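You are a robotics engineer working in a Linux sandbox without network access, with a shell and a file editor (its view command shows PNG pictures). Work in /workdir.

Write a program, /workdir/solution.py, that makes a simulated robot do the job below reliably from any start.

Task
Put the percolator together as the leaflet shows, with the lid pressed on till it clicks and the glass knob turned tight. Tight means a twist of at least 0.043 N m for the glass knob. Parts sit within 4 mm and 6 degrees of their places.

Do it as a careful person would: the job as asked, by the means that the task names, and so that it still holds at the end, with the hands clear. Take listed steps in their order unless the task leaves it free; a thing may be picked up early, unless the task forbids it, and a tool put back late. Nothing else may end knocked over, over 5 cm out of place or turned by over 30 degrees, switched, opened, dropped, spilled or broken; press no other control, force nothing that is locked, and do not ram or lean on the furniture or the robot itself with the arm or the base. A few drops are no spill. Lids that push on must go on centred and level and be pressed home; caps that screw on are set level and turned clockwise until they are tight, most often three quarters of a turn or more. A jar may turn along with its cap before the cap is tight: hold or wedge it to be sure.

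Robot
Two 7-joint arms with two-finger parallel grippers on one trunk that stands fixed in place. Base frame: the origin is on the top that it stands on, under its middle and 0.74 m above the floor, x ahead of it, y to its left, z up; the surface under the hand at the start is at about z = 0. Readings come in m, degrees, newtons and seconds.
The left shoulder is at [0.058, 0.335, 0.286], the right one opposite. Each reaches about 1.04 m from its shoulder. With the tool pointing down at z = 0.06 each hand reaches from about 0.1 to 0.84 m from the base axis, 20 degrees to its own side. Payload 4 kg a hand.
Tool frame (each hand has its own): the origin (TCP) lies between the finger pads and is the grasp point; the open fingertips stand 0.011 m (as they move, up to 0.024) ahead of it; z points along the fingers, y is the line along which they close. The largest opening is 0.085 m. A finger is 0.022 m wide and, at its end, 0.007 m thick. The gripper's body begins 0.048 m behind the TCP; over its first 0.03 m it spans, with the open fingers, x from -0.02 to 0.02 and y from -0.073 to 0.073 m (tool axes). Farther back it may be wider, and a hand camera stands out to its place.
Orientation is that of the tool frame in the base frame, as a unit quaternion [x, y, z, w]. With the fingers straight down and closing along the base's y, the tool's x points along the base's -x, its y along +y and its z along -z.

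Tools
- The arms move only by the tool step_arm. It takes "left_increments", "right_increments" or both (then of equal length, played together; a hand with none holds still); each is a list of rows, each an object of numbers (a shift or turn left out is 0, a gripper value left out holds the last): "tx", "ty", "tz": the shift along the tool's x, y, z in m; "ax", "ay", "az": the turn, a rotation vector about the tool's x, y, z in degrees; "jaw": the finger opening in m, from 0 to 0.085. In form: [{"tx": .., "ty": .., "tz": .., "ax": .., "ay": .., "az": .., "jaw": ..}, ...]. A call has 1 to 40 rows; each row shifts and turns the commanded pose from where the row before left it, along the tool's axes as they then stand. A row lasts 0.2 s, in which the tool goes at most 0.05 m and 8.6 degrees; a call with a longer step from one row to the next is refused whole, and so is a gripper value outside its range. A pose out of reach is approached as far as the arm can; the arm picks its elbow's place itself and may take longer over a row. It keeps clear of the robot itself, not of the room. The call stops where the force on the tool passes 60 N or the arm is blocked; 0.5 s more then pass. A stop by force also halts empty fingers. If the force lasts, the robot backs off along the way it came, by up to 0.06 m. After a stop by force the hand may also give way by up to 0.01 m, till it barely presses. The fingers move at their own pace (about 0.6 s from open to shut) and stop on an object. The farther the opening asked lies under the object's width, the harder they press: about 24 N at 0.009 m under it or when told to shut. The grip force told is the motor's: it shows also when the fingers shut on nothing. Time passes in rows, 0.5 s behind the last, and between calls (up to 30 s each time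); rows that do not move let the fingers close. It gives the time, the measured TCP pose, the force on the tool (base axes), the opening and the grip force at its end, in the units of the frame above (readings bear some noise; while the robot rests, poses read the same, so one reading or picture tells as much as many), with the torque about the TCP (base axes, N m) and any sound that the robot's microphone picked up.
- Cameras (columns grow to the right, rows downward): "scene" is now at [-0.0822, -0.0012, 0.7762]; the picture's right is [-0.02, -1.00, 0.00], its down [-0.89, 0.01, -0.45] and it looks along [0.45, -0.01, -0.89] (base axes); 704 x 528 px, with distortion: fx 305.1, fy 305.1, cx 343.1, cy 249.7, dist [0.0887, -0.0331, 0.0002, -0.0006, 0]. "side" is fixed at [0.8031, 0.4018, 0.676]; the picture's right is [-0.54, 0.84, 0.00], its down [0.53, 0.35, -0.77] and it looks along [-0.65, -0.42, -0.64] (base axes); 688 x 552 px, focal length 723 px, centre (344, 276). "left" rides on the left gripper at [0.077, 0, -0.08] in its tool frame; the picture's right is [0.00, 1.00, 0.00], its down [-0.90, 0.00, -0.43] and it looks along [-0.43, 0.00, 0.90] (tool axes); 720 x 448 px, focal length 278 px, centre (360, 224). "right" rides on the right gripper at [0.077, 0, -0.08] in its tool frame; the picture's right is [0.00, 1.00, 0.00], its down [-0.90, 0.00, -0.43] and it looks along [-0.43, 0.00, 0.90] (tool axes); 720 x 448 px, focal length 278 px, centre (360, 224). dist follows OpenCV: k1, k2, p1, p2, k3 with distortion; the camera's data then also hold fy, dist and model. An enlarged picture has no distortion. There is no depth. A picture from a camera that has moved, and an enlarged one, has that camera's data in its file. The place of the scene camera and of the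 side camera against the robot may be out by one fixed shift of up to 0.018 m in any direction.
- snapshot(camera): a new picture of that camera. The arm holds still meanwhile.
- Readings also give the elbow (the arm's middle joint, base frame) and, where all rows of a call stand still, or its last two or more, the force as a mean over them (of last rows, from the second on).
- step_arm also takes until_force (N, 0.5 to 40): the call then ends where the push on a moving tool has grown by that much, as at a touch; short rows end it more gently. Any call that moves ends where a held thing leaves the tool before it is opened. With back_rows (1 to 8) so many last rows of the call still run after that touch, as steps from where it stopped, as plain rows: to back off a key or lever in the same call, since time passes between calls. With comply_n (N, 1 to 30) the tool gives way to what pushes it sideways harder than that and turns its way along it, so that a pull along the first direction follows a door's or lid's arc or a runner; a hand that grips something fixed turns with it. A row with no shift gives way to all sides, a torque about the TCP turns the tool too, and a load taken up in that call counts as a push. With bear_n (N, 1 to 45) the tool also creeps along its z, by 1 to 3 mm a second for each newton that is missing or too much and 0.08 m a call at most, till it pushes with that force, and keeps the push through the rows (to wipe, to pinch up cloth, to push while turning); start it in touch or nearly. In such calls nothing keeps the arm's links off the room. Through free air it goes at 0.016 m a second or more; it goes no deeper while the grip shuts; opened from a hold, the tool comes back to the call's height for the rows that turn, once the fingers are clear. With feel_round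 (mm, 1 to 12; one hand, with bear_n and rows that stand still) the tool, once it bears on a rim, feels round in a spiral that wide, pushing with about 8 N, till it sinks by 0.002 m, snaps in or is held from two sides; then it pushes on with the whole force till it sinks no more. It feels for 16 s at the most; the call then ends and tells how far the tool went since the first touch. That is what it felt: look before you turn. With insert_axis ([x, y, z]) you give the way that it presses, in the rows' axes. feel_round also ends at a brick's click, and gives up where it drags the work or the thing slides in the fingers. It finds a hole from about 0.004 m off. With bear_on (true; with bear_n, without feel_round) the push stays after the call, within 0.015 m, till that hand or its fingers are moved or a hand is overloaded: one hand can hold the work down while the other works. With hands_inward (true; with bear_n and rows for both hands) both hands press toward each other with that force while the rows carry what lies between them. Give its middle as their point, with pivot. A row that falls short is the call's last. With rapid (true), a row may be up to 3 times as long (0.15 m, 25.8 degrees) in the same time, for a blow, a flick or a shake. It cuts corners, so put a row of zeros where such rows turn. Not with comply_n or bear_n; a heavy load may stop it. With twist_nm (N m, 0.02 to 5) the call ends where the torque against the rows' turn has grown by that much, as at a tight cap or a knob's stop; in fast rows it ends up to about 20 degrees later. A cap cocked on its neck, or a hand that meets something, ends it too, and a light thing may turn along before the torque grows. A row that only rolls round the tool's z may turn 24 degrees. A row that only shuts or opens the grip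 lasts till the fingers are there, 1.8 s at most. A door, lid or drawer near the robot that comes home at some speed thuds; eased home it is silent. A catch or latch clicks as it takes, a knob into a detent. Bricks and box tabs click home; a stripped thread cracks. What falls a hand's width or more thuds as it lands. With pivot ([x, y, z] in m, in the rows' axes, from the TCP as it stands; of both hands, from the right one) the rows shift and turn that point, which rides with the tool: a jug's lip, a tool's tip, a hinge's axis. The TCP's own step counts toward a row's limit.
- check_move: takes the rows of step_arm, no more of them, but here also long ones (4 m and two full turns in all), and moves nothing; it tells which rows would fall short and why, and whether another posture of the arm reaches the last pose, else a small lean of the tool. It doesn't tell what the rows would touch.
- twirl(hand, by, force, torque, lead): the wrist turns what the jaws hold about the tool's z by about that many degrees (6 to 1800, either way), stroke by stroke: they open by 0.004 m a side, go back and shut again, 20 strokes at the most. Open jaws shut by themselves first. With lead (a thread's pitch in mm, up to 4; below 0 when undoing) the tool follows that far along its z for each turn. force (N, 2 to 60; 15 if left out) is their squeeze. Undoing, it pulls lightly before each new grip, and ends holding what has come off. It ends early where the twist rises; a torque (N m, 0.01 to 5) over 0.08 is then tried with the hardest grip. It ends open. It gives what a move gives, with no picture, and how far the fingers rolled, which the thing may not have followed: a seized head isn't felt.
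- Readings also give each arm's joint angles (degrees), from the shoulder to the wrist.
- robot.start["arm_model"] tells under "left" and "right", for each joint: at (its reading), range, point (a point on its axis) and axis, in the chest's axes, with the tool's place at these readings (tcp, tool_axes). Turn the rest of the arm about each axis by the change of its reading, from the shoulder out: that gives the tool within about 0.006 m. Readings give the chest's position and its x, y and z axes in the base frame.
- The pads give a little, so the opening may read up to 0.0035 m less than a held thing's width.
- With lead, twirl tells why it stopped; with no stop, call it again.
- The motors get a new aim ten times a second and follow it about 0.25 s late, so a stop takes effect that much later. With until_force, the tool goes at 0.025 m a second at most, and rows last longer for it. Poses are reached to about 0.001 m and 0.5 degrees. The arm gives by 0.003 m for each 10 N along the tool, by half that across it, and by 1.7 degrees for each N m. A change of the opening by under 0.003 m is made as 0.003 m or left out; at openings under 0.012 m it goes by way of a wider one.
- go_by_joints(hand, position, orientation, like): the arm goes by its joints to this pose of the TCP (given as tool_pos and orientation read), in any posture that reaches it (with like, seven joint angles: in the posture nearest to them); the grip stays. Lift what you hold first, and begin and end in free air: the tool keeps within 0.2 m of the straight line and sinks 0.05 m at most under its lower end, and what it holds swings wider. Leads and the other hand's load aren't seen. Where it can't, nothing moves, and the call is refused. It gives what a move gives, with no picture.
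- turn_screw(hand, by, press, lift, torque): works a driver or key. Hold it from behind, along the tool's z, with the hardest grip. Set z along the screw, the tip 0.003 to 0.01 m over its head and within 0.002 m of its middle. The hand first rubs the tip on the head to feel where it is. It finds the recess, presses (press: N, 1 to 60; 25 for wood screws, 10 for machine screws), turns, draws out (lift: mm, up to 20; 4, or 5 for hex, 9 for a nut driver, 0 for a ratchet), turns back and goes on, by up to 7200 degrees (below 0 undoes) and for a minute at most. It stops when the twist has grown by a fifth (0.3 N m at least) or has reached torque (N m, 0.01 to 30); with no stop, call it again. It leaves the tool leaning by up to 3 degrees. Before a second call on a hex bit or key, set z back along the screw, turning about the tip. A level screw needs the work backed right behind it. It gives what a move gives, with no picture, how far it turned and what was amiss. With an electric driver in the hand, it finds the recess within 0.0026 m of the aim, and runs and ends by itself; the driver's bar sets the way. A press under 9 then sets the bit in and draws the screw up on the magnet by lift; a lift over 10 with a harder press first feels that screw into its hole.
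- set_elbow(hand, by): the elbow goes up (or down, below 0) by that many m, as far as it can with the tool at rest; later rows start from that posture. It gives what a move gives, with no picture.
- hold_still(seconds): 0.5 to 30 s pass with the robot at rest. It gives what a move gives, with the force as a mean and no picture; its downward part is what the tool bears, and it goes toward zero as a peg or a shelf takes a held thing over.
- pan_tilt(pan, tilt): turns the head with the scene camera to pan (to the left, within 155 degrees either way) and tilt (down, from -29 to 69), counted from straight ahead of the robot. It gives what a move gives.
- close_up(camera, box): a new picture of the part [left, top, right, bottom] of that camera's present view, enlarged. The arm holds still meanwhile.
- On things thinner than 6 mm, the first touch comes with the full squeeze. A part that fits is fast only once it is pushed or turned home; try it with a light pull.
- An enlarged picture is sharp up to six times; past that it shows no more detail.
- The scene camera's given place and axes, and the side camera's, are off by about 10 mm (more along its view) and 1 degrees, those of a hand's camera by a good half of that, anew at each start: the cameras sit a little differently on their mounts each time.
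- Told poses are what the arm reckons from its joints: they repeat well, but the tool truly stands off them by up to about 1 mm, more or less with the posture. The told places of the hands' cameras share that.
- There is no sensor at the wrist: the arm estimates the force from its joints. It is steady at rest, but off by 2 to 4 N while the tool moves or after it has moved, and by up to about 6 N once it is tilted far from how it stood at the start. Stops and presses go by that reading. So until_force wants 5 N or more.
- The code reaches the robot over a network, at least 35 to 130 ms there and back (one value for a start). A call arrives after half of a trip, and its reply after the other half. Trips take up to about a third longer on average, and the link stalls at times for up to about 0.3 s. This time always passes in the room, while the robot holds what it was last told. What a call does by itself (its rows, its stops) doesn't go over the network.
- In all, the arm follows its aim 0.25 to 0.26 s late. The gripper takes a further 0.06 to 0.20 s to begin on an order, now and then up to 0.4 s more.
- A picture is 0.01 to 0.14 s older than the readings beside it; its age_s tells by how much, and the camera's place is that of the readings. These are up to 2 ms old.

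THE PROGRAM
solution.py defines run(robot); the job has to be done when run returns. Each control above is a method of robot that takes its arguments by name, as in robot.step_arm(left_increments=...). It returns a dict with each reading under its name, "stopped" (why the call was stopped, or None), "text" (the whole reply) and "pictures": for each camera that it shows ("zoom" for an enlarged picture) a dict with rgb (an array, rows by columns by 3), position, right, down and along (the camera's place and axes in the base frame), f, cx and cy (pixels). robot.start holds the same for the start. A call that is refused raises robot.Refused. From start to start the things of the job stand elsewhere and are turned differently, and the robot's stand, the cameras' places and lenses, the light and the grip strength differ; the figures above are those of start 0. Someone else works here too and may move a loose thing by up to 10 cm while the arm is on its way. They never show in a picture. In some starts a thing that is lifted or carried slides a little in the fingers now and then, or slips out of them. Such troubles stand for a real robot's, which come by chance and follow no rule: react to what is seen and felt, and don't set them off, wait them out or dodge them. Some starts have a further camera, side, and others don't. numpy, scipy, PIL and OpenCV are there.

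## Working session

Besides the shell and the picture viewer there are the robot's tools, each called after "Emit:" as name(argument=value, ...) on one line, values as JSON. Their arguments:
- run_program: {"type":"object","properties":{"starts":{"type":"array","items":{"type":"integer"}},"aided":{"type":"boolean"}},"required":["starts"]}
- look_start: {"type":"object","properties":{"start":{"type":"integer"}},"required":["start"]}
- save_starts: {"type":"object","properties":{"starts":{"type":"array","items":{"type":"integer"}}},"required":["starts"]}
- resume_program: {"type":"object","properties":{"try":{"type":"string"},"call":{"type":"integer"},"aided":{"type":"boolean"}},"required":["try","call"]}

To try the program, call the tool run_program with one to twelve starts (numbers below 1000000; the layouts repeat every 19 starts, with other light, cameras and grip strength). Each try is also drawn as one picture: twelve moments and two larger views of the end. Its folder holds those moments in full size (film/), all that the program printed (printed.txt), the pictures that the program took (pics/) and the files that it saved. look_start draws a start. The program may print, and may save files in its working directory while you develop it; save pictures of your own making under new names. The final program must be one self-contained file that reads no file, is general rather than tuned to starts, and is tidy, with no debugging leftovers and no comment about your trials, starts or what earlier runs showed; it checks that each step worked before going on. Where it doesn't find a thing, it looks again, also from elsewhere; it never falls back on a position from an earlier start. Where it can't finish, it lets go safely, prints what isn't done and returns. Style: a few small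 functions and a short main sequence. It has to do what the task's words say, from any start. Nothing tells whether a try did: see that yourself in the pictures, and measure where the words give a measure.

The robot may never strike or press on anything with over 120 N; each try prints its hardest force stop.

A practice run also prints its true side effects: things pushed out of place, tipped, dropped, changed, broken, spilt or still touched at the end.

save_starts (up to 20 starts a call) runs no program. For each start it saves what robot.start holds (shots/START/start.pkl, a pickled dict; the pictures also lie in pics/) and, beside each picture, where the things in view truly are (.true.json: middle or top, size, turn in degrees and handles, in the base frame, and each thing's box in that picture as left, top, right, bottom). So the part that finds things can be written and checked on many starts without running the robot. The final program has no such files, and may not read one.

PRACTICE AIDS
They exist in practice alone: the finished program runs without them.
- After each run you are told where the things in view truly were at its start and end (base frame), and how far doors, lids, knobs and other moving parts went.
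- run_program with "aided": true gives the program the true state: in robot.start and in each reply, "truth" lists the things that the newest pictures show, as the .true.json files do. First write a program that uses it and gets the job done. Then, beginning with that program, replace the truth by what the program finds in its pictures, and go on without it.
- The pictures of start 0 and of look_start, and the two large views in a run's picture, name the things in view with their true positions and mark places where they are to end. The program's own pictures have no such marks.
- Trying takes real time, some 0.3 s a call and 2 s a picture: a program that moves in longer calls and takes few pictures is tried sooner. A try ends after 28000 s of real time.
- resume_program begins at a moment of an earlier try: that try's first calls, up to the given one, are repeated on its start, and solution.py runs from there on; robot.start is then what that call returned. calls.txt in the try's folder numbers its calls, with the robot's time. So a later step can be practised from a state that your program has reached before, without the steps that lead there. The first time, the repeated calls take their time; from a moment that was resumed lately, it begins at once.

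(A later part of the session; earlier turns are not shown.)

Emit:
run_program(starts=[4,1,2,3], aided=true)

```text
start 4: the program ran to its end; ended at 576 s after 381 calls; force stops 0; side effects: none; picture: runs/018_start4/film.png
truly, at the start (base frame, m): percolator pot middle [0.296, -0.025, 0.065], turned 118.0 degrees; pump stem middle [0.382, 0.313, 0.079], turned -104.0 degrees; basket spring middle [0.32, 0.29, 0.017], turned -78.0 degrees; coffee basket middle [0.301, 0.189, 0.033], turned -76.0 degrees; filter disc middle [0.413, 0.18, 0.016], turned 7.0 degrees; spreader plate middle [0.248, -0.227, 0.015], turned -88.0 degrees; percolator lid middle [0.388, -0.369, 0.022], turned 59.0 degrees; glass knob middle [0.242, -0.357, 0.024], turned -88.0 degrees; percolator leaflet middle [0.59, -0.053, 0.133], turned -85.0 degrees; percolator lid board middle [0.309, -0.284, 0.004], turned -88.0 degrees; percolator parts board middle [0.31, 0.273, 0.01], turned -86.0 degrees
truly, at the end (base frame, m): percolator pot middle [0.297, -0.022, 0.065], turned 101.0 degrees; pump stem middle [0.299, -0.039, 0.075], turned -180.0 degrees; basket spring middle [0.3, -0.039, 0.057], turned 162.0 degrees; coffee basket middle [0.299, -0.039, 0.091], turned -121.0 degrees; filter disc middle [0.299, -0.039, 0.078], turned -40.0 degrees; spreader plate middle [0.299, -0.04, 0.123], turned -89.0 degrees; percolator lid middle [0.301, -0.038, 0.136], turned 113.0 degrees; glass knob middle [0.301, -0.038, 0.158], turned -43.0 degrees; percolator lid board middle [0.309, -0.284, 0.004], turned -88.0 degrees; percolator parts board middle [0.31, 0.273, 0.01], turned -86.0 degrees
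the basket left the fingers
the fingers met something beside the basket
the knob has moved
the knob is not seen in its place
the knob is not seen in its place
The percolator is together.

start 1: the program ran to its end; ended at 483 s after 289 calls; force stops 0; side effects: none; picture: runs/018_start1/film.png
truly, at the start (base frame, m): percolator pot middle [0.302, 0.001, 0.065], turned 96.0 degrees; pump stem middle [0.352, 0.235, 0.079], turned -72.0 degrees; basket spring middle [0.345, 0.159, 0.017], turned -21.0 degrees; coffee basket middle [0.24, 0.208, 0.033], turned 169.0 degrees; filter disc middle [0.206, 0.314, 0.016], turned -85.0 degrees; spreader plate middle [0.202, -0.215, 0.015], turned -90.0 degrees; percolator lid middle [0.394, -0.346, 0.02], turned 81.0 degrees; glass knob middle [0.172, -0.367, 0.024], turned -169.0 degrees; percolator leaflet middle [0.546, 0.006, 0.133], turned -94.0 degrees; percolator parts board middle [0.266, 0.257, 0.01], turned -85.0 degrees; percolator lid board middle [0.26, -0.275, 0.004], turned -90.0 degrees
truly, at the end (base frame, m): percolator pot middle [0.304, -0.002, 0.065], turned 96.0 degrees; pump stem middle [0.307, -0.02, 0.075], turned -117.0 degrees; basket spring middle [0.307, -0.019, 0.057], turned -94.0 degrees; coffee basket middle [0.307, -0.02, 0.091], turned -173.0 degrees; filter disc middle [0.307, -0.021, 0.078], turned 13.0 degrees; spreader plate middle [0.307, -0.021, 0.123], turned -70.0 degrees; percolator lid middle [0.306, -0.019, 0.136], turned 133.0 degrees; glass knob middle [0.172, -0.367, 0.024], turned -169.0 degrees; percolator lid board middle [0.26, -0.275, 0.004], turned -90.0 degrees; water bottle middle [0.1, 0.71, 0.167], turned 90.0 degrees; percolator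 parts board middle [0.266, 0.257, 0.01], turned -85.0 degrees
the filter left the fingers
the lid left the fingers
no hand can take the knob as it lies
no hand can take the knob as it lies
no hand can take the knob as it lies
no hand can take the knob as it lies
no hand can take the knob as it lies
Not done: put in the knob, turn the knob tight

start 2: the program ran to its end; ended at 449 s after 356 calls; force stops 0; side effects: none; picture: runs/018_start2/film.png
truly, at the start (base frame, m): percolator pot middle [0.257, 0.104, 0.065], turned 174.0 degrees; pump stem middle [0.42, 0.413, 0.079], turned -7.0 degrees; basket spring middle [0.42, 0.243, 0.017], turned 94.0 degrees; coffee basket middle [0.255, 0.285, 0.033], turned -90.0 degrees; filter disc middle [0.275, 0.414, 0.016], turned -25.0 degrees; spreader plate middle [0.367, -0.061, 0.015], turned -100.0 degrees; percolator lid middle [0.389, -0.222, 0.022], turned 69.0 degrees; glass knob middle [0.258, -0.223, 0.024], turned 171.0 degrees; percolator leaflet middle [0.608, 0.035, 0.133], turned -88.0 degrees; percolator lid board middle [0.306, -0.148, 0.004], turned -103.0 degrees; percolator parts board middle [0.31, 0.345, 0.01], turned -90.0 degrees
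truly, at the end (base frame, m): percolator pot middle [0.262, 0.103, 0.065], turned 179.0 degrees; pump stem middle [0.279, 0.104, 0.075], turned -80.0 degrees; basket spring middle [0.311, 0.071, 0.013], turned 139.0 degrees; coffee basket middle [0.255, 0.285, 0.033], turned -90.0 degrees; filter disc middle [0.275, 0.414, 0.016], turned -25.0 degrees; spreader plate middle [0.367, -0.061, 0.015], turned -100.0 degrees; percolator lid middle [0.389, -0.222, 0.022], turned 69.0 degrees; glass knob middle [0.258, -0.223, 0.024], turned 171.0 degrees; percolator parts board middle [0.31, 0.345, 0.01], turned -90.0 degrees
the spring does not go in
the spring does not go in
the spring is not seen in its place
the spring is not where it was seen
no hand can take the spring as it lies
Not done: put in the spring, put in the basket, put in the filter, put in the spreader, put in the lid, press the lid home, put in the knob, turn the knob tight

start 3: the program ran to its end; ended at 460 s after 298 calls; force stops 0; side effects: none; picture: runs/018_start3/film.png
truly, at the start (base frame, m): percolator pot middle [0.215, 0.022, 0.065], turned -1.0 degrees; pump stem middle [0.34, 0.262, 0.079], turned -1.0 degrees; basket spring middle [0.245, 0.256, 0.017], turned -14.0 degrees; coffee basket middle [0.205, 0.185, 0.033], turned -90.0 degrees; filter disc middle [0.254, 0.327, 0.016], turned -6.0 degrees; spreader plate middle [0.272, -0.112, 0.007], turned -75.0 degrees; percolator lid middle [0.357, -0.376, 0.022], turned 161.0 degrees; glass knob middle [0.197, -0.366, 0.024], turned -147.0 degrees; percolator leaflet middle [0.53, -0.067, 0.133], turned -88.0 degrees; percolator parts board middle [0.26, 0.245, 0.01], turned -90.0 degrees; percolator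 lid board middle [0.287, -0.286, 0.004], turned -90.0 degrees
truly, at the end (base frame, m): percolator pot middle [0.215, 0.024, 0.065], turned -1.0 degrees; pump stem middle [0.198, 0.022, 0.075], turned -79.0 degrees; basket spring middle [0.198, 0.023, 0.057], turned -70.0 degrees; coffee basket middle [0.198, 0.022, 0.091], turned -158.0 degrees; filter disc middle [0.198, 0.022, 0.078], turned -37.0 degrees; spreader plate middle [0.197, 0.022, 0.123], turned -22.0 degrees; percolator lid middle [0.198, 0.024, 0.135], turned -131.0 degrees; glass knob middle [0.198, 0.024, 0.159], turned 144.0 degrees; percolator lid board middle [0.287, -0.285, 0.004], turned -90.0 degrees; water bottle middle [0.1, 0.71, 0.167], turned 90.0 degrees; percolator parts board middle [0.26, 0.245, 0.01], turned -90.0 degrees
The percolator is together.
```

```bash
cd /workdir; cut -c1-190 runs/018_start4/dev.txt | tail -n +21
```

```text
 choose[27] left grasp [2.0, 0.0, 0.0] goal [304.0, -40.0, 143.0] [-60.0, 0.0, -0.0] pot True
 inspect[29] stem m0.73 [381.7, 313.2, 8.8] t0.2 err[-0.0, 0.3, 0.8] tt0
 choose[29] left grasp [-1.0, -0.0, -0.0] goal [304.0, -40.0, 143.0] [-60.0, 0.0, -0.0] pot True
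 grip[30] stem m0.76 [381.7, 313.2, 8.8] t0.2 err[-0.0, 0.2, 0.8] tt0 w 0.0088 off [0.3, 0.1, -0.5]
 check_grip[32] shift [0.2, -0.1, -0.5] turn 0.2 stem m0.76 [278.8, 2.9, 154.0] t0.1 err[-0.0, -0.1, 2.0] tt0
 sight[32] [303.1, -40.3, 129.0] rel pot [-0.0, 0.0] m0.98 err[-1.1, 0.2, -0.5] tt0
   [69] NOTE ['stopped in row 27 (left hand): the force on the tool changed by as much as was asked; the ']
 lower[32] off [-0.5, -0.3, 3.3] foot 5.3 F [0.0, -0.4, 2.3]
 in_place[35] ok rel [-1.5, -0.1, 1.1] ev [0.73, 0.67] stem m0.69 [301.6, -40.1, 5.1] t0.1 err[-0.4, -0.0, 1.1] tt0
## put_in ('spring',) call 77 t 128 pic 36
 choose[35] left grasp [45.0, -0.0, 0.0] goal [303.0, -40.0, 105.0] [-60.0, 0.0, -0.0] pot True
 inspect[37] spring m0.61 [319.1, 290.1, 7.7] t0.0 err[-0.9, 0.1, -0.4] tt0
 choose[37] left grasp [45.0, -0.0, 0.0] goal [303.0, -40.0, 105.0] [-60.0, 0.0, -0.0] pot True
 grip[38] spring m0.64 [319.2, 290.1, 8.1] t0.0 err[-0.8, 0.1, -0.0] tt0 w 0.015 off [-0.8, 0.3, 0.5]
 check_grip[40] shift [0.4, -0.5, -1.2] turn 4.1 spring m0.71 [278.5, 3.9, 173.1] t3.9 err[-0.3, -0.6, 0.9] tt0
 sight[41] [301.5, -40.0, 146.0] rel pot [-1.5, -0.0] m0.59 err[-1.1, 0.4, -0.5] tt0
 lower[41] off [0.4, -0.4, 0.1] foot 72.1 F [-0.2, 0.0, 1.8]
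 in_place[44] ok rel [-1.5, -0.5, 1.1] ev [0.59, 0.51] spring m0.58 [301.7, -40.2, 49.1] t0.6 err[-0.2, -0.2, 0.9] tt0
## put_in ('basket',) call 104 t 166 pic 45
 choose[44] left grasp [-33.0, 0.0, -0.0] goal [303.0, -40.0, 115.0] [-60.0, 0.0, -0.0] pot True
 inspect[46] basket m0.84 [300.4, 189.4, 7.7] t0.2 err[-0.7, 0.4, -0.3] tt0
 choose[46] left grasp [-33.0, 0.0, -0.0] goal [303.0, -40.0, 115.0] [-60.0, 0.0, -0.0] pot True
 grip[47] basket m0.82 [300.5, 189.2, 8.4] t0.2 err[-0.5, 0.3, 0.4] tt0 w 0.0136 off [0.0, 0.3, -0.3]
   [114] NOTE ['stopped in row 5 (left hand): the held thing left the tool; the commanded pose is now the ']
the basket left the fingers
## put_in ('basket',) call 114 t 178 pic 48
 in_place[50] NO rel [1.1, -3.9, -2.8] ev [0.0, -0.03] basket m0.07 [304.0, -43.3, 63.2] t0.8 err[-12.7, -263.4, 55.2] tt0
 survey[57] 
      leaflet m0.91 [589.5, -54.4, 2.9] t0.4
      pot m0.00 [303.2, -39.5, 0.0] t0.0 err[-1.0, 0.9, -0.5] tt0
      fittings m0.61 [303.2, -39.5, 0.0] t0.0
      basket m0.83 [323.0, 222.6, 52.9] t179.0 err[6.3, 3.0, -5.1] tt0
      lid m0.85 [388.9, -371.7, 2.4] t0.4 err[0.8, -2.7, -5.6] tt0
      filter m0.91 [417.7, 180.3, 3.4] t1.0 err[4.5, 0.2, -4.6] tt0
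      spreader m0.81 [246.9, -225.7, 7.9] t0.3 err[-1.1, 1.3, -0.1] tt0
      knob m0.50 [241.7, -358.6, 2.2] t0.0 err[-0.3, -1.6, -6.2] tt0
 choose[57] left grasp [-90.0, 59.0, 1.0] goal [299.0, 190.0, 60.0] [-30.0, -32.0, -0.0] pot False
 inspect[59] basket m0.88 [316.2, 222.5, 51.2] t179.8 err[-0.9, 2.6, -6.8] tt0
 choose[59] left grasp [-86.0, 70.0, -0.0] goal [297.0, 191.0, 62.0] [-30.0, -22.0, 0.0] pot False
   [138] NOTE ['stopped in row 2 (left hand): the force on the tool changed by as much as was asked; the c']
the fingers met something beside the basket
## put_in ('basket',) call 140 t 239 pic 61
 choose[60] left grasp [-27.0, -30.0, 0.0] goal [302.0, 192.0, 55.0] [-120.0, 62.0, 0.0] pot False
 inspect[62] basket m0.82 [313.7, 219.4, 7.3] t0.1 err[-1.4, 0.4, -0.7] tt0
 choose[62] left grasp [-20.0, 0.0, -0.0] goal [303.0, -40.0, 115.0] [-60.0, 0.0, -0.0] pot True
 grip[63] basket m0.81 [313.7, 219.3, 7.5] t0.2 err[-1.3, 0.4, -0.5] tt0 w 0.0136 off [-0.4, -0.3, -0.2]
 check_grip[65] shift [-0.1, -0.9, -0.6] turn 0.2 basket m0.80 [271.8, 12.1, 172.1] t0.1 err[-0.2, 0.1, 0.1] tt0
 sight[66] [301.5, -39.9, 146.0] rel pot [-1.6, 0.2] m0.65 err[-1.2, 0.3, -0.5] tt0
 lower[66] off [0.3, 0.5, 1.9] foot 65.9 F [0.4, 0.6, 5.0]
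 in_place[69] ok rel [-2.1, -0.7, 1.3] ev [0.81, 0.85] basket m0.82 [301.2, -40.5, 67.3] t0.2 err[-0.7, 0.4, 1.3] tt0
## put_in ('filter',) call 168 t 281 pic 70
 choose[69] left grasp [-21.0, -0.0, -1.0] goal [303.0, -40.0, 104.0] [-60.0, 0.0, -0.0] pot True
 inspect[71] filter m0.86 [411.8, 179.7, 7.2] t0.2 err[-1.3, -0.3, -0.8] tt0
 choose[71] left grasp [-26.0, 0.0, 0.0] goal [303.0, -40.0, 104.0] [-60.0, 0.0, -0.0] pot True
 grip[72] filter m0.85 [412.1, 179.8, 8.3] t0.3 err[-1.0, -0.3, 0.3] tt0 w 0.0211 off [0.3, -1.4, -0.5]
 check_grip[74] shift [0.0, 1.0, -0.7] turn 0.4 filter m0.83 [275.9, 6.7, 172.3] t0.5 err[0.0, 0.7, 0.3] tt0
 sight[74] [301.0, -40.3, 146.0] rel pot [-2.1, -0.5] m0.77 err[-1.1, 0.7, -0.5] tt0
 lower[74] off [0.6, 0.3, -0.8] foot 73.2 F [0.4, -0.6, 0.8]
 in_place[77] ok rel [-1.9, -0.4, 0.3] ev [0.84, 0.77] filter m0.80 [299.7, -41.1, 70.3] t0.3 err[-0.4, -0.1, 0.3] tt0
## put_in ('spreader',) call 195 t 319 pic 78
 choose[77] left grasp [-77.0, 0.0, 0.0] goal [302.0, -41.0, 144.0] [-60.0, 0.0, -0.0] pot True
 inspect[79] spreader m0.78 [247.3, -225.9, 7.0] t0.2 err[-0.7, 1.0, -1.0] tt0
 choose[79] left grasp [-71.0, -0.0, -0.0] goal [302.0, -41.0, 144.0] [-60.0, 0.0, -0.0] pot True
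 grip[80] spreader m0.74 [247.5, -226.0, 7.2] t0.1 err[-0.5, 1.0, -0.8] tt0 w 0.018 off [-0.7, 0.6, 1.5]
 check_grip[82] shift [0.0, -0.8, -0.8] turn 0.1 spreader m0.79 [271.2, 12.3, 171.5] t0.2 err[0.2, 0.4, 0.5] tt0
 sight[83] [300.1, -41.3, 146.0] rel pot [-1.5, -0.6] m0.76 err[-0.4, 0.9, -0.5] tt0
 lower[83] off [0.2, 0.2, 1.7] foot 115.8 F [-0.5, 0.5, 6.8]
 in_place[86] ok rel [-1.7, -1.1, 0.2] ev [0.89, 0.86] spreader m0.89 [299.7, -41.7, 116.2] t0.2 err[-0.3, 0.3, 0.2] tt0
## put_in ('lid',) call 223 t 355 pic 87
 choose[86] right grasp [-0.0, 0.0, -0.0] goal [301.0, -41.0, 164.0] [60.0, 0.0, -0.0] pot True
 inspect[88] lid m0.94 [387.9, -369.4, 8.0] t0.1 err[-0.1, -0.4, -0.0] tt0
 choose[88] right grasp [-10.0, 0.0, -0.0] goal [301.0, -41.0, 164.0] [60.0, 0.0, -0.0] pot True
 grip[89] lid m0.92 [388.0, -369.5, 8.7] t0.2 err[-0.0, -0.5, 0.7] tt0 w 0.0299 off [-0.9, -0.6, -0.0]
 check_grip[91] shift [-0.7, 1.4, 0.0] turn 0.3 lid m0.84 [266.1, -104.1, 175.6] t0.2 err[0.1, -1.1, 0.6] tt0
 sight[91] [302.0, -40.9, 146.0] rel pot [-0.0, 0.0] m0.94 err[0.1, 0.7, -0.5] tt0
   [243] NOTE ['stopped in row 7 (right hand): the force on the tool changed by as much as was asked; the ']
 lower[91] off [-0.1, -0.6, 4.0] foot 123.0 F [-1.1, -0.8, 2.9]
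   [244] NOTE ['heard: snap']
 follow_pot[92] moved None yaw 116.7 m0.47 true [117.0, 129.0, -88.0] z 0.2301 Mz -0.05
 in_place[94] ok rel [-0.2, 0.2, 2.1] ev [0.84, 0.82] lid m0.84 [301.8, -40.7, 123.1] t0.1 err[-0.2, -0.7, 1.1] tt0
## press_lid () call 251 t 392 pic 95
 in_place[97] ok rel [0.8, 0.2, 2.1] ev [0.81, 0.82] lid m0.83 [301.9, -40.7, 123.1] t0.2 err[-0.0, -0.7, 1.1] tt0
 grip[97] lid m0.00 [302.0, -40.7, 121.0] t0.0 err[-0.0, -0.7, -1.0] tt0 w 0.0299 off [0.3, 0.3, -0.1]
## put_in ('knob',) call 266 t 415 pic 98
 choose[97] right grasp [-0.0, -20.0, -0.0] goal [304.0, -36.0, 174.0] [60.0, -20.0, -0.0] pot True
 inspect[99] knob m0.57 [240.1, -357.2, 4.6] t0.0 err[-1.9, -0.2, -3.8] tt0
 choose[99] right grasp [-0.0, -20.0, -0.0] goal [304.0, -36.0, 174.0] [60.0, -20.0, -0.0] pot True
the knob has moved
## put_in ('knob',) call 275 t 427 pic 101
 choose[100] right grasp [-45.0, -20.0, -0.0] goal [304.0, -36.0, 174.0] [60.0, -20.0, -0.0] pot True
 inspect[102] knob m0.62 [327.2, -367.3, 5.0] t0.0 err[0.2, 0.7, -3.4] tt0
 choose[102] right grasp [0.0, -0.0, -0.0] goal [301.0, -41.0, 178.0] [60.0, 0.0, -0.0] pot True
 inspect[104] knob m0.58 [325.6, -367.9, 4.9] t0.0 err[-1.4, 0.1, -3.5] tt0
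 choose[104] right grasp [0.0, -0.0, -0.0] goal [301.0, -41.0, 178.0] [60.0, 0.0, -0.0] pot True
 grip[105] knob m0.57 [326.9, -368.0, 9.8] t0.0 err[-0.1, 0.0, 1.4] tt0 w 0.0337 off [0.2, -0.3, 0.1]
 check_grip[107] shift [-0.7, -0.1, 1.6] turn 0.1 knob m0.59 [276.1, -84.1, 172.5] t0.3 err[-1.0, -1.1, 0.1] tt0
 sight[107] [301.3, -41.5, 149.0] rel pot [-0.0, -0.1] m0.88 err[-0.6, 0.1, -0.5] tt0
   [297] NOTE ['stopped in row 3 (right hand): the force on the tool changed by as much as was asked; the ']
 lower[107] off [-0.2, -0.1, 4.7] foot 145.7 F [-0.9, 0.2, 2.4]
 in_place[110] ok rel [0.9, 0.2, 3.5] ev [0.7, 0.65] knob m0.64 [301.7, -41.1, 146.5] t0.2 err[-0.3, -0.1, 1.1] tt0
## tighten_knob () call 304 t 466 pic 111
 follow_pot[111] moved 0.000658400979973255 yaw 116.5 m0.60 true [117.0, 129.0, -27.0] z 0.2305 Mz -0.06
 in_place[113] NO rel [1.0, -0.4, 4.2] ev [0.69, 0.65] knob m0.65 [301.9, -41.0, 147.2] t0.3 err[-0.1, -0.1, 1.8] tt0
the knob is not seen in its place
## tighten_knob () call 309 t 474 pic 114
 follow_pot[114] moved 0.0003118327827937613 yaw 116.5 m0.61 true [117.0, 129.0, -27.0] z 0.2290 Mz -0.04
 in_place[116] NO rel [0.9, 0.1, 4.1] ev [0.69, 0.67] knob m0.66 [302.0, -40.8, 147.1] t0.4 err[-0.0, 0.1, 1.7] tt0
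the knob is not seen in its place
## tighten_knob () call 314 t 482 pic 117
 follow_pot[117] moved 0.0002926463723257474 yaw 116.5 m0.62 true [117.0, 129.0, -27.0] z 0.2302 Mz -0.04
 in_place[119] ok rel [0.9, 0.1, 3.9] ev [0.71, 0.69] knob m0.66 [301.7, -40.9, 146.9] t0.3 err[-0.3, 0.0, 1.5] tt0
 grip[119] knob m0.00 [301.7, -41.0, 143.0] t0.0 err[-0.3, 0.0, -2.4] tt0 w 0.034 off [0.7, -0.2, -0.3]
 follow_pot[120] moved 0.0013594722554242653 yaw 117.0 m0.51 true [117.0, 129.0, -27.0] z 0.1775 Mz -0.01
 follow_pot[121] moved 0.0001857543449398252 yaw 117.1 m0.48 true [117.0, 129.0, -44.0] z 0.1773 Mz -0.09
 follow_pot[122] moved 0.00021472266834692122 yaw 116.8 m0.52 true [117.0, 129.0, -63.0] z 0.1772 Mz -0.14
 follow_pot[123] moved 0.00037317546541416484 yaw 116.7 m0.53 true [117.0, 129.0, -80.0] z 0.1771 Mz 0.04
 follow_pot[124] moved 0.00022368430585573983 yaw 116.6 m0.56 true [117.0, 129.0, -98.0] z 0.1770 Mz -0.08
 follow_pot[125] moved 0.00022151543019116701 yaw 116.6 m0.58 true [117.0, 129.0, -116.0] z 0.1768 Mz -0.01
 follow_pot[126] moved 0.000514340593268954 yaw 116.8 m0.57 true [117.0, 129.0, -134.0] z 0.1765 Mz 0.1
 follow_pot[127] moved 0.0005190105202056983 yaw 116.6 m0.52 true [117.0, 129.0, -153.0] z 0.1763 Mz -0.1
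 grip[127] knob m0.00 [301.7, -41.0, 143.0] t0.0 err[-0.3, -1.0, -1.4] tt0 w 0.0337 off [0.3, 0.6, -0.5]
 follow_pot[128] moved 0.0015048670877962245 yaw 117.8 m0.64 true [117.0, 129.0, -170.0] z 0.1773 Mz 0.08
 follow_pot[129] moved 0.00020088097189276808 yaw 116.8 m0.46 true [117.0, 129.0, 172.0] z 0.1771 Mz -0.02
 follow_pot[130] moved 0.0005003874131441889 yaw 117.2 m0.61 true [117.0, 129.0, 154.0] z 0.1769 Mz 0.05
 follow_pot[131] moved 0.00021200827836628827 yaw 116.7 m0.54 true [117.0, 129.0, 136.0] z 0.1768 Mz -0.02
 follow_pot[132] moved 0.00043196511346246276 yaw 116.5 m0.53 true [117.0, 129.0, 118.0] z 0.1767 Mz -0.05
 follow_pot[133] moved 0.0003166138374611604 yaw 116.5 m0.58 true [117.0, 129.0, 100.0] z 0.1765 Mz 0.0
 follow_pot[134] moved 0.00036283208471235204 yaw 116.6 m0.56 true [117.0, 129.0, 82.0] z 0.1764 Mz -0.15
 follow_pot[135] moved 0.0005230914742079512 yaw 116.5 m0.48 true [117.0, 129.0, 64.0] z 0.1763 Mz -0.04
 grip[135] knob m0.00 [301.7, -41.0, 143.0] t0.0 err[-0.3, -1.0, -0.4] tt0 w 0.0326 off [-0.2, 0.0, -0.0]
 follow_pot[136] moved 0.0011746870778019767 yaw 117.4 m0.57 true [117.0, 129.0, 46.0] z 0.1778 Mz -0.05
 follow_pot[137] moved 0.00027287554151821184 yaw 116.4 m0.47 true [117.0, 129.0, 28.0] z 0.1775 Mz -0.06
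 follow_pot[138] moved 0.000470230396503832 yaw 116.3 m0.51 true [117.0, 129.0, 10.0] z 0.1774 Mz -0.05
 follow_pot[139] moved 0.0002496590001670093 yaw 117.0 m0.62 true [117.0, 129.0, -8.0] z 0.1771 Mz 0.09
 follow_pot[140] moved 0.0005681025278525191 yaw 117.3 m0.59 true [117.0, 129.0, -26.0] z 0.1770 Mz 0.03
 follow_pot[141] moved 0.0018543710995197746 yaw 101.8 m0.65 true [101.0, 113.0, -43.0] z 0.1768 Mz 0.06
The percolator is together.
calls 381 t 575.6
```

View /workdir/runs/018_start4/film.png

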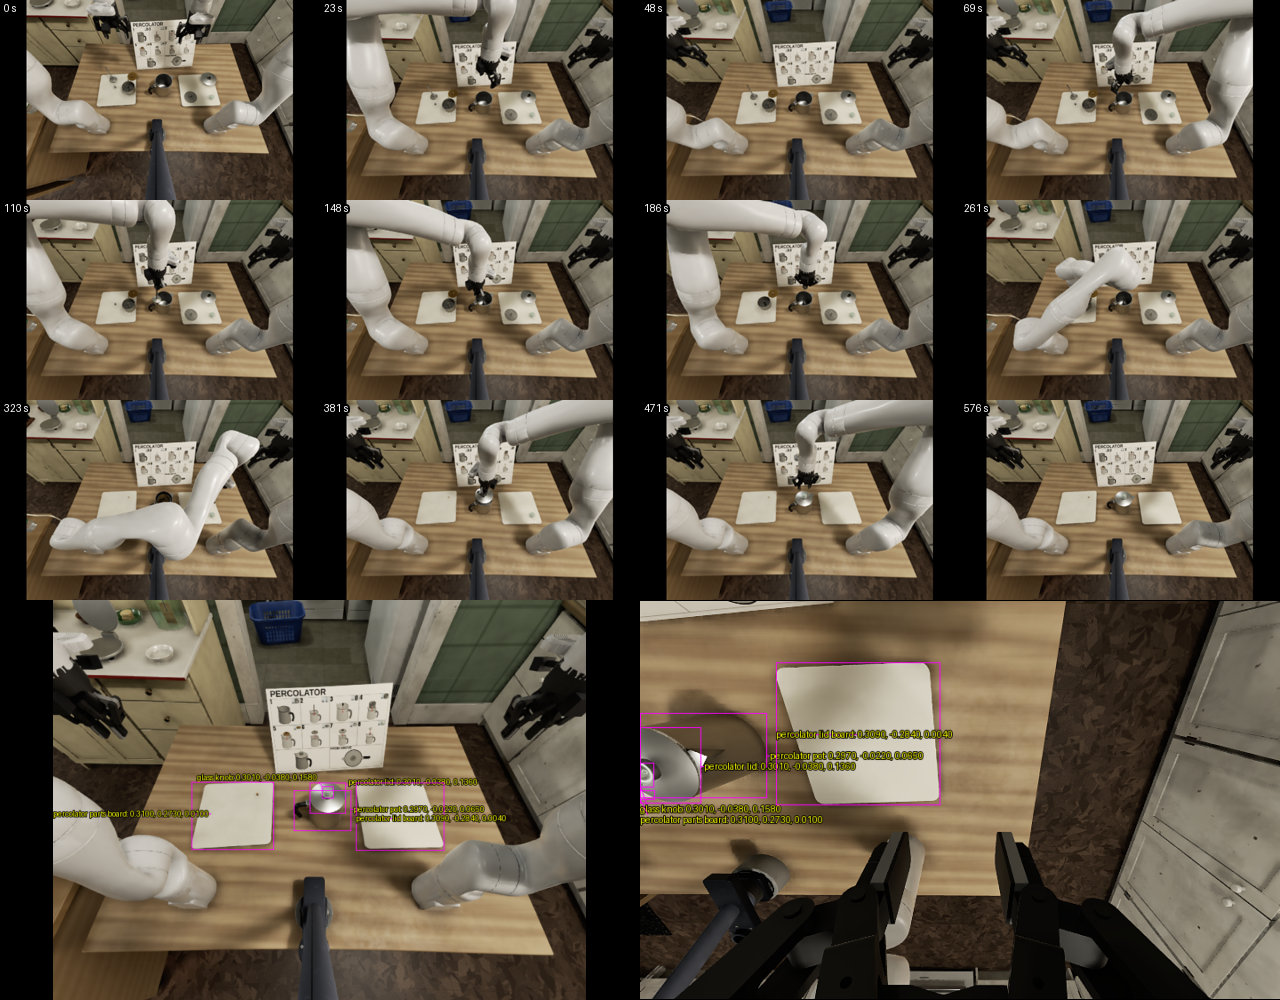

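```bash
cd /workdir; cut -c1-170 runs/018_start2/dev.txt | tail -n +4 | grep -v NOTE.*force
```

```text
      pot m0.00 [272.7, 88.6, 12.6] t0.0 err[-1.7, -13.5, 12.1] tt0
      fittings m0.69 [272.7, 88.6, 12.6] t0.0
 calibrate[13] left [-4.4, -1.3, 5.2] [0.03, 0.47, 0.09] res 0.27 pot m0.00 [273.4, 101.9, 0.0] t0.0 err[-1.0, -0.3, -0.5] tt0
 calibrate[19] right [1.8, -5.4, 11.3] [-0.17, -0.0, 0.02] res 0.23 pot m0.00 [273.6, 102.7, 0.0] t0.0 err[-0.8, 0.5, -0.5] tt0
 survey[27] 
      leaflet m0.99 [607.1, 30.7, 1.5] t0.3
      pot m0.00 [273.6, 102.7, 0.0] t0.0 err[-0.8, 0.5, -0.5] tt0
      fittings m0.70 [273.6, 102.7, 0.0] t0.0
      basket m0.80 [260.3, 288.0, 4.2] t0.4 err[5.4, 2.8, -3.8] tt0
      lid m0.86 [387.3, -224.4, 1.3] t0.3 err[-1.8, -2.4, -6.7] tt0
      filter m0.93 [282.7, 417.7, 3.7] t0.5 err[7.7, 3.6, -4.3] tt0
      spreader m0.86 [366.1, -61.2, 3.7] t0.7 err[-0.9, -0.3, -4.3] tt0
      stem m0.76 [429.4, 415.0, 3.5] t0.8 err[9.1, 1.1, -4.5] tt0
      knob m0.46 [255.0, -222.4, 2.8] t0.0 err[-3.0, 0.6, -5.6] tt0
      spring m0.36 [424.9, 242.4, 3.1] t0.0 err[4.9, -0.6, -5.1] tt0
 prepare[27] drift [2.1, 14.1, -14.3]
## put_in ('stem',) call 51 t 77 pic 28
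 choose[27] left grasp [10.0, 0.0, 1.0] goal [274.0, 103.0, 143.0] [-60.0, 0.0, -0.0] pot True
 inspect[29] stem m0.77 [418.8, 412.0, 8.7] t0.4 err[-0.8, -0.7, 0.7] tt0
 choose[29] left grasp [13.0, -0.0, -0.0] goal [274.0, 103.0, 143.0] [-60.0, 0.0, -0.0] pot True
 grip[30] stem m0.77 [418.8, 412.1, 9.4] t0.5 err[-0.7, -0.5, 1.4] tt0 w 0.0087 off [0.1, 0.4, 0.6]
 check_grip[32] shift [1.2, -0.5, -0.2] turn 0.2 stem m0.77 [249.2, 144.4, 155.2] t0.2 err[0.1, -0.4, 1.2] tt1
 sight[32] [273.4, 101.9, 129.0] rel pot [-0.0, 0.0] m0.95 err[-1.0, -0.3, -0.5] tt0
 lower[32] off [1.1, 0.2, 3.5] foot 5.5 F [-0.5, 0.6, 0.1]
 in_place[35] ok rel [0.8, 0.6, 1.1] ev [0.72, 0.67] stem m0.69 [273.7, 102.5, 5.1] t0.2 err[-1.0, -0.4, 1.1] tt0
## put_in ('spring',) call 77 t 133 pic 36
 choose[35] left grasp [-15.0, -0.0, -0.0] goal [273.0, 102.0, 105.0] [-30.0, 0.0, -0.0] pot True
 inspect[37] spring m0.59 [415.5, 243.2, -1.8] t0.0 err[-4.5, 0.2, -9.9] tt0
 choose[37] left grasp [-15.0, -0.0, -0.0] goal [273.0, 102.0, 105.0] [-30.0, 0.0, -0.0] pot True
 grip[38] spring m0.61 [416.0, 243.1, -0.3] t0.0 err[-4.0, 0.1, -8.5] tt0 w 0.014 off [0.2, 0.3, 1.6]
 check_grip[40] shift [-1.2, -0.6, -3.5] turn 2.0 spring m0.41 [230.3, 127.6, 174.9] t1.9 err[-4.4, 2.5, -5.2] tt0
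 sight[41] [274.6, 102.8, 146.0] rel pot [0.9, 0.7] m0.64 err[-0.8, -0.1, -0.5] tt0
 lower[41] off [0.5, -0.5, 68.6] foot 140.6 F [0.5, -2.2, -0.1]
 check_grip[43] shift [0.2, 0.1, -0.5] turn 0.5 spring m0.44 [230.1, 127.5, 170.7] t0.8 err[-4.8, 3.5, -5.4] tt2
 sight[44] [274.6, 102.6, 146.0] rel pot [1.1, 0.9] m0.67 err[-0.9, -0.4, -0.5] tt0
 lower[44] off [0.4, -0.1, 68.9] foot 140.9 F [0.0, -0.9, 1.9]
 check_grip[46] shift [-0.6, -0.1, 0.6] turn 0.7 spring m0.55 [229.8, 127.3, 170.0] t0.6 err[-5.3, 3.3, -6.1] tt2
 sight[47] [274.7, 102.8, 146.0] rel pot [1.3, 0.5] m0.70 err[-0.9, 0.1, -0.5] tt0
 lower[47] off [-0.1, -0.2, 68.3] foot 140.3 F [-0.4, 0.6, 1.2]
 check_grip[49] shift [-0.8, -0.1, 1.0] turn 1.7 spring m0.47 [229.5, 128.1, 169.6] t1.4 err[-5.3, 4.0, -7.5] tt2
 sight[50] [274.6, 102.7, 146.0] rel pot [1.3, 0.7] m0.67 err[-1.1, -0.1, -0.5] tt0
 lower[50] off [0.1, -0.1, 67.2] foot 139.2 F [-0.9, -2.0, 1.3]
 check_grip[52] shift [-0.2, 0.3, 0.3] turn 0.3 spring m0.50 [229.8, 126.8, 171.0] t0.2 err[-5.2, 3.8, -7.1] tt1
 sight[53] [274.9, 102.7, 146.0] rel pot [1.1, 0.5] m0.69 err[-0.5, 0.1, -0.5] tt0
 lower[53] off [0.8, -0.6, 67.0] foot 139.0 F [1.2, -0.7, 1.1]
 check_grip[55] shift [0.3, -0.0, -0.6] turn 0.7 spring m0.50 [230.7, 127.3, 171.7] t0.7 err[-5.3, 3.2, -7.5] tt2
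 sight[56] [274.7, 102.8, 146.0] rel pot [1.4, 0.5] m0.67 err[-1.1, 0.2, -0.5] tt0
 lower[56] off [0.6, 0.3, 67.4] foot 139.4 F [0.0, 0.2, 1.3]
 check_grip[58] shift [-2.9, 0.5, 1.2] turn 1.3 spring m0.53 [227.4, 128.5, 169.4] t1.1 err[-7.5, 4.3, -8.8] tt2
 sight[59] [274.9, 102.7, 146.0] rel pot [1.3, 0.7] m0.69 err[-0.8, -0.1, -0.5] tt0
 lower[59] off [0.5, -0.4, 65.9] foot 137.9 F [0.1, -1.3, -0.3]
the spring does not go in
 lower[59] off [0.2, 0.2, 9.6] foot 1.2 F [-0.6, -0.5, 0.7]
## put_in ('spring',) call 163 t 218 pic 60
 choose[59] left grasp [-22.0, -6.0, 1.0] goal [274.0, 102.0, 105.0] [-30.0, 0.0, -0.0] pot True
 inspect[61] spring m0.61 [414.7, 242.7, -2.7] t0.0 err[-4.3, 0.7, -10.9] tt0
 choose[61] left grasp [-15.0, -0.0, -0.0] goal [274.0, 102.0, 105.0] [-30.0, 0.0, -0.0] pot True
 grip[62] spring m0.58 [416.1, 242.5, 0.5] t0.0 err[-2.9, 0.5, -7.6] tt0 w 0.014 off [1.4, -0.1, 0.6]
 check_grip[64] shift [-1.0, -0.1, -2.5] turn 1.9 spring m0.48 [230.1, 128.1, 173.4] t1.8 err[-4.6, 2.9, -4.7] tt0
 sight[65] [274.8, 102.4, 146.0] rel pot [1.0, 0.9] m0.61 err[-0.6, -0.6, -0.5] tt0
 lower[65] off [1.0, -0.6, 68.8] foot 140.8 F [0.2, -1.2, 0.1]
 check_grip[67] shift [-2.1, 0.7, 1.7] turn 2.2 spring m0.52 [228.9, 126.3, 169.6] t2.2 err[-7.4, 2.5, -7.5] tt11
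 sight[68] [274.7, 102.6, 146.0] rel pot [1.4, 0.5] m0.65 err[-1.0, 0.0, -0.5] tt0
 lower[68] off [0.2, -0.2, 65.5] foot 137.5 F [1.1, -1.1, 0.6]
 check_grip[70] shift [-1.1, 0.4, 1.0] turn 0.6 spring m0.56 [229.8, 127.9, 170.0] t0.5 err[-8.2, 3.9, -9.2] tt13
 sight[71] [273.9, 102.2, 146.0] rel pot [0.4, 0.2] m0.56 err[-0.9, -0.2, -0.5] tt0
 lower[71] off [0.4, -0.2, 64.4] foot 136.4 F [0.0, -0.8, 0.9]
 check_grip[73] shift [-0.3, -0.2, 1.1] turn 0.4 spring m0.58 [229.7, 126.8, 169.7] t0.5 err[-9.3, 3.9, -9.5] tt14
 sight[74] [274.9, 102.6, 146.0] rel pot [1.6, 0.6] m0.58 err[-1.1, -0.1, -0.5] tt0
 lower[74] off [0.5, -0.5, 63.1] foot 135.1 F [0.5, -2.0, -0.6]
 check_grip[76] shift [-0.4, 0.0, 0.0] turn 0.2 spring m0.57 [229.5, 127.0, 170.4] t0.1 err[-9.5, 4.0, -9.8] tt14
 sight[77] [273.8, 102.5, 146.0] rel pot [0.2, 0.4] m0.58 err[-0.8, -0.1, -0.5] tt0
 lower[77] off [0.3, -0.4, 63.3] foot 135.2 F [0.9, -0.8, -0.7]
 check_grip[79] shift [0.1, 0.2, -0.0] turn 0.1 spring m0.56 [229.2, 126.6, 170.3] t0.3 err[-9.7, 4.6, -9.9] tt14
 sight[80] [273.9, 102.4, 146.0] rel pot [0.3, 0.3] m0.60 err[-0.8, -0.1, -0.5] tt0
 lower[80] off [0.3, 0.1, 62.7] foot 134.7 F [0.9, -1.1, -0.8]
 check_grip[82] shift [0.1, -0.1, 0.2] turn 0.5 spring m0.59 [230.0, 128.0, 169.9] t0.2 err[-9.0, 4.0, -10.3] tt14
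 sight[83] [274.2, 102.3, 146.0] rel pot [0.2, 0.7] m0.60 err[-0.4, -0.6, -0.5] tt0
 lower[83] off [0.8, -0.0, 63.0] foot 135.0 F [0.3, -1.4, -1.8]
the spring does not go in
 lower[83] off [0.9, -0.2, 8.6] foot -1.0 F [0.5, -0.4, -0.4]
## put_in ('spring',) call 250 t 302 pic 84
 choose[83] left grasp [-18.0, 0.0, -1.0] goal [274.0, 102.0, 105.0] [-30.0, 0.0, -0.0] pot True
 inspect[85] spring m0.62 [413.4, 242.2, -1.0] t0.0 err[-3.6, 0.2, -9.1] tt0
 choose[85] left grasp [-15.0, -0.0, -0.0] goal [274.0, 102.0, 105.0] [-30.0, 0.0, -0.0] pot True
 grip[86] spring m0.59 [413.6, 242.2, -0.4] t0.0 err[-3.4, 0.2, -8.5] tt0 w 0.014 off [0.3, -1.0, 1.6]
 check_grip[88] shift [-2.7, -0.1, -3.6] turn 0.5 spring m0.48 [228.6, 127.4, 173.9] t0.7 err[-5.5, 3.4, -7.2] tt0
 sight[89] [275.0, 102.3, 146.0] rel pot [1.0, 0.3] m0.64 err[-0.4, -0.2, -0.5] tt0
 lower[89] off [0.9, -0.6, 67.6] foot 139.6 F [-0.3, -0.4, -0.3]
 check_grip[91] shift [-0.4, 0.6, 0.4] turn 0.6 spring m0.46 [230.5, 127.4, 170.2] t0.5 err[-5.6, 3.4, -7.0] tt1
 sight[92] [275.0, 102.4, 146.0] rel pot [1.9, 0.2] m0.57 err[-1.2, -0.0, -0.5] tt0
 lower[92] off [0.9, -0.7, 66.9] foot 138.9 F [0.2, -0.5, 1.0]
 check_grip[94] shift [-0.3, 0.6, -1.1] turn 0.6 spring m0.48 [229.4, 126.1, 172.6] t0.7 err[-5.7, 3.1, -6.6] tt2
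 sight[95] [274.3, 102.1, 146.0] rel pot [0.5, 0.1] m0.58 err[-0.6, -0.2, -0.5] tt0
 lower[95] off [-0.3, -0.5, 66.7] foot 138.7 F [1.0, -0.6, 0.5]
 check_grip[97] shift [0.1, -0.3, -1.3] turn 0.4 spring m0.47 [230.3, 127.4, 172.1] t0.6 err[-5.7, 3.3, -7.0] tt3
 sight[98] [274.1, 102.2, 146.0] rel pot [0.3, 0.5] m0.61 err[-0.6, -0.5, -0.5] tt0
 lower[98] off [0.9, -0.5, 67.9] foot 139.9 F [0.5, -0.1, 0.4]
 check_grip[100] shift [-3.2, 1.1, 2.0] turn 0.4 spring m0.49 [226.4, 127.0, 168.9] t0.4 err[-9.5, 4.9, -8.3] tt3
 sight[101] [275.1, 102.4, 146.0] rel pot [1.5, 0.8] m0.53 err[-0.8, -0.6, -0.5] tt0
 lower[101] off [1.4, -0.5, 0.6] foot 72.6 F [-1.3, -2.2, 0.9]
 follow_pot[102] moved 0.00517327148379114 yaw 179.2 m0.67 true [179.0, 69.0, 171.0] z 0.2291 Mz -0.07
 in_place[104] NO rel [0.0, 1.0, -4.2] ev [0.29, 0.24] spring m0.28 [278.9, 103.4, 43.8] t1.3 err[-32.2, 32.4, 39.6] tt93
the spring is not seen in its place
## put_in ('spring',) call 319 t 372 pic 105
 in_place[107] NO rel [-0.0, 0.6, -4.1] ev [0.24, 0.17] spring m0.28 [278.9, 103.4, 43.9] t1.1 err[-32.2, 32.4, 39.8] tt93
 survey[115] 
      leaflet m0.99 [607.1, 30.7, 1.5] t0.3
      pot m0.00 [278.8, 102.7, 0.0] t0.0 err[-0.7, 0.0, -0.5] tt0
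      fittings m0.66 [278.8, 102.7, 0.0] t0.0
      basket m0.80 [260.1, 287.5, 4.5] t0.3 err[5.2, 2.3, -3.5] tt0
      lid m0.85 [387.2, -224.3, 1.4] t0.3 err[-1.9, -2.3, -6.6] tt0
      filter m0.92 [282.8, 417.2, 3.8] t0.5 err[7.8, 3.2, -4.2] tt0
      spreader m0.86 [365.5, -61.1, 4.8] t0.6 err[-1.5, -0.2, -3.2] tt0
      knob m0.47 [254.8, -222.2, 3.4] t0.0 err[-3.2, 0.8, -5.0] tt0
      spring m0.43 [375.0, 269.3, 2.9] t0.0 err[64.0, 198.3, -1.2] tt93
 choose[115] left grasp [-15.0, -0.0, -0.0] goal [279.0, 103.0, 105.0] [-30.0, 0.0, -0.0] pot True
the spring is not where it was seen
## put_in ('spring',) call 338 t 411 pic 118
 in_place[120] NO rel [0.1, 0.3, -3.2] ev [0.22, 0.1] spring m0.28 [278.9, 103.0, 44.8] t0.6 err[-32.2, 32.0, 40.7] tt93
 survey[128] 
      leaflet m0.99 [607.1, 30.7, 1.5] t0.3
      pot m0.00 [278.7, 102.6, 0.0] t0.0 err[-0.8, -0.1, -0.5] tt0
      fittings m0.68 [278.7, 102.6, 0.0] t0.0
      basket m0.80 [260.1, 287.5, 4.5] t0.3 err[5.2, 2.3, -3.5] tt0
      lid m0.85 [387.4, -224.4, 1.2] t0.3 err[-1.7, -2.4, -6.8] tt0
      filter m0.92 [282.9, 417.3, 3.6] t0.5 err[7.9, 3.3, -4.4] tt0
      spreader m0.86 [365.9, -61.2, 4.0] t0.7 err[-1.1, -0.3, -4.0] tt0
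      knob m0.46 [255.1, -222.4, 2.7] t0.0 err[-2.9, 0.6, -5.7] tt0
      spring m0.37 [221.0, 286.9, 10.2] t90.0 err[-96.6, 210.1, -2.8] tt93
no hand can take the spring as it lies
Not done: put in the spring, put in the basket, put in the filter, put in the spreader, put in the lid, press the lid home, put in the knob, turn the knob tight
calls 356 t 449.4
```

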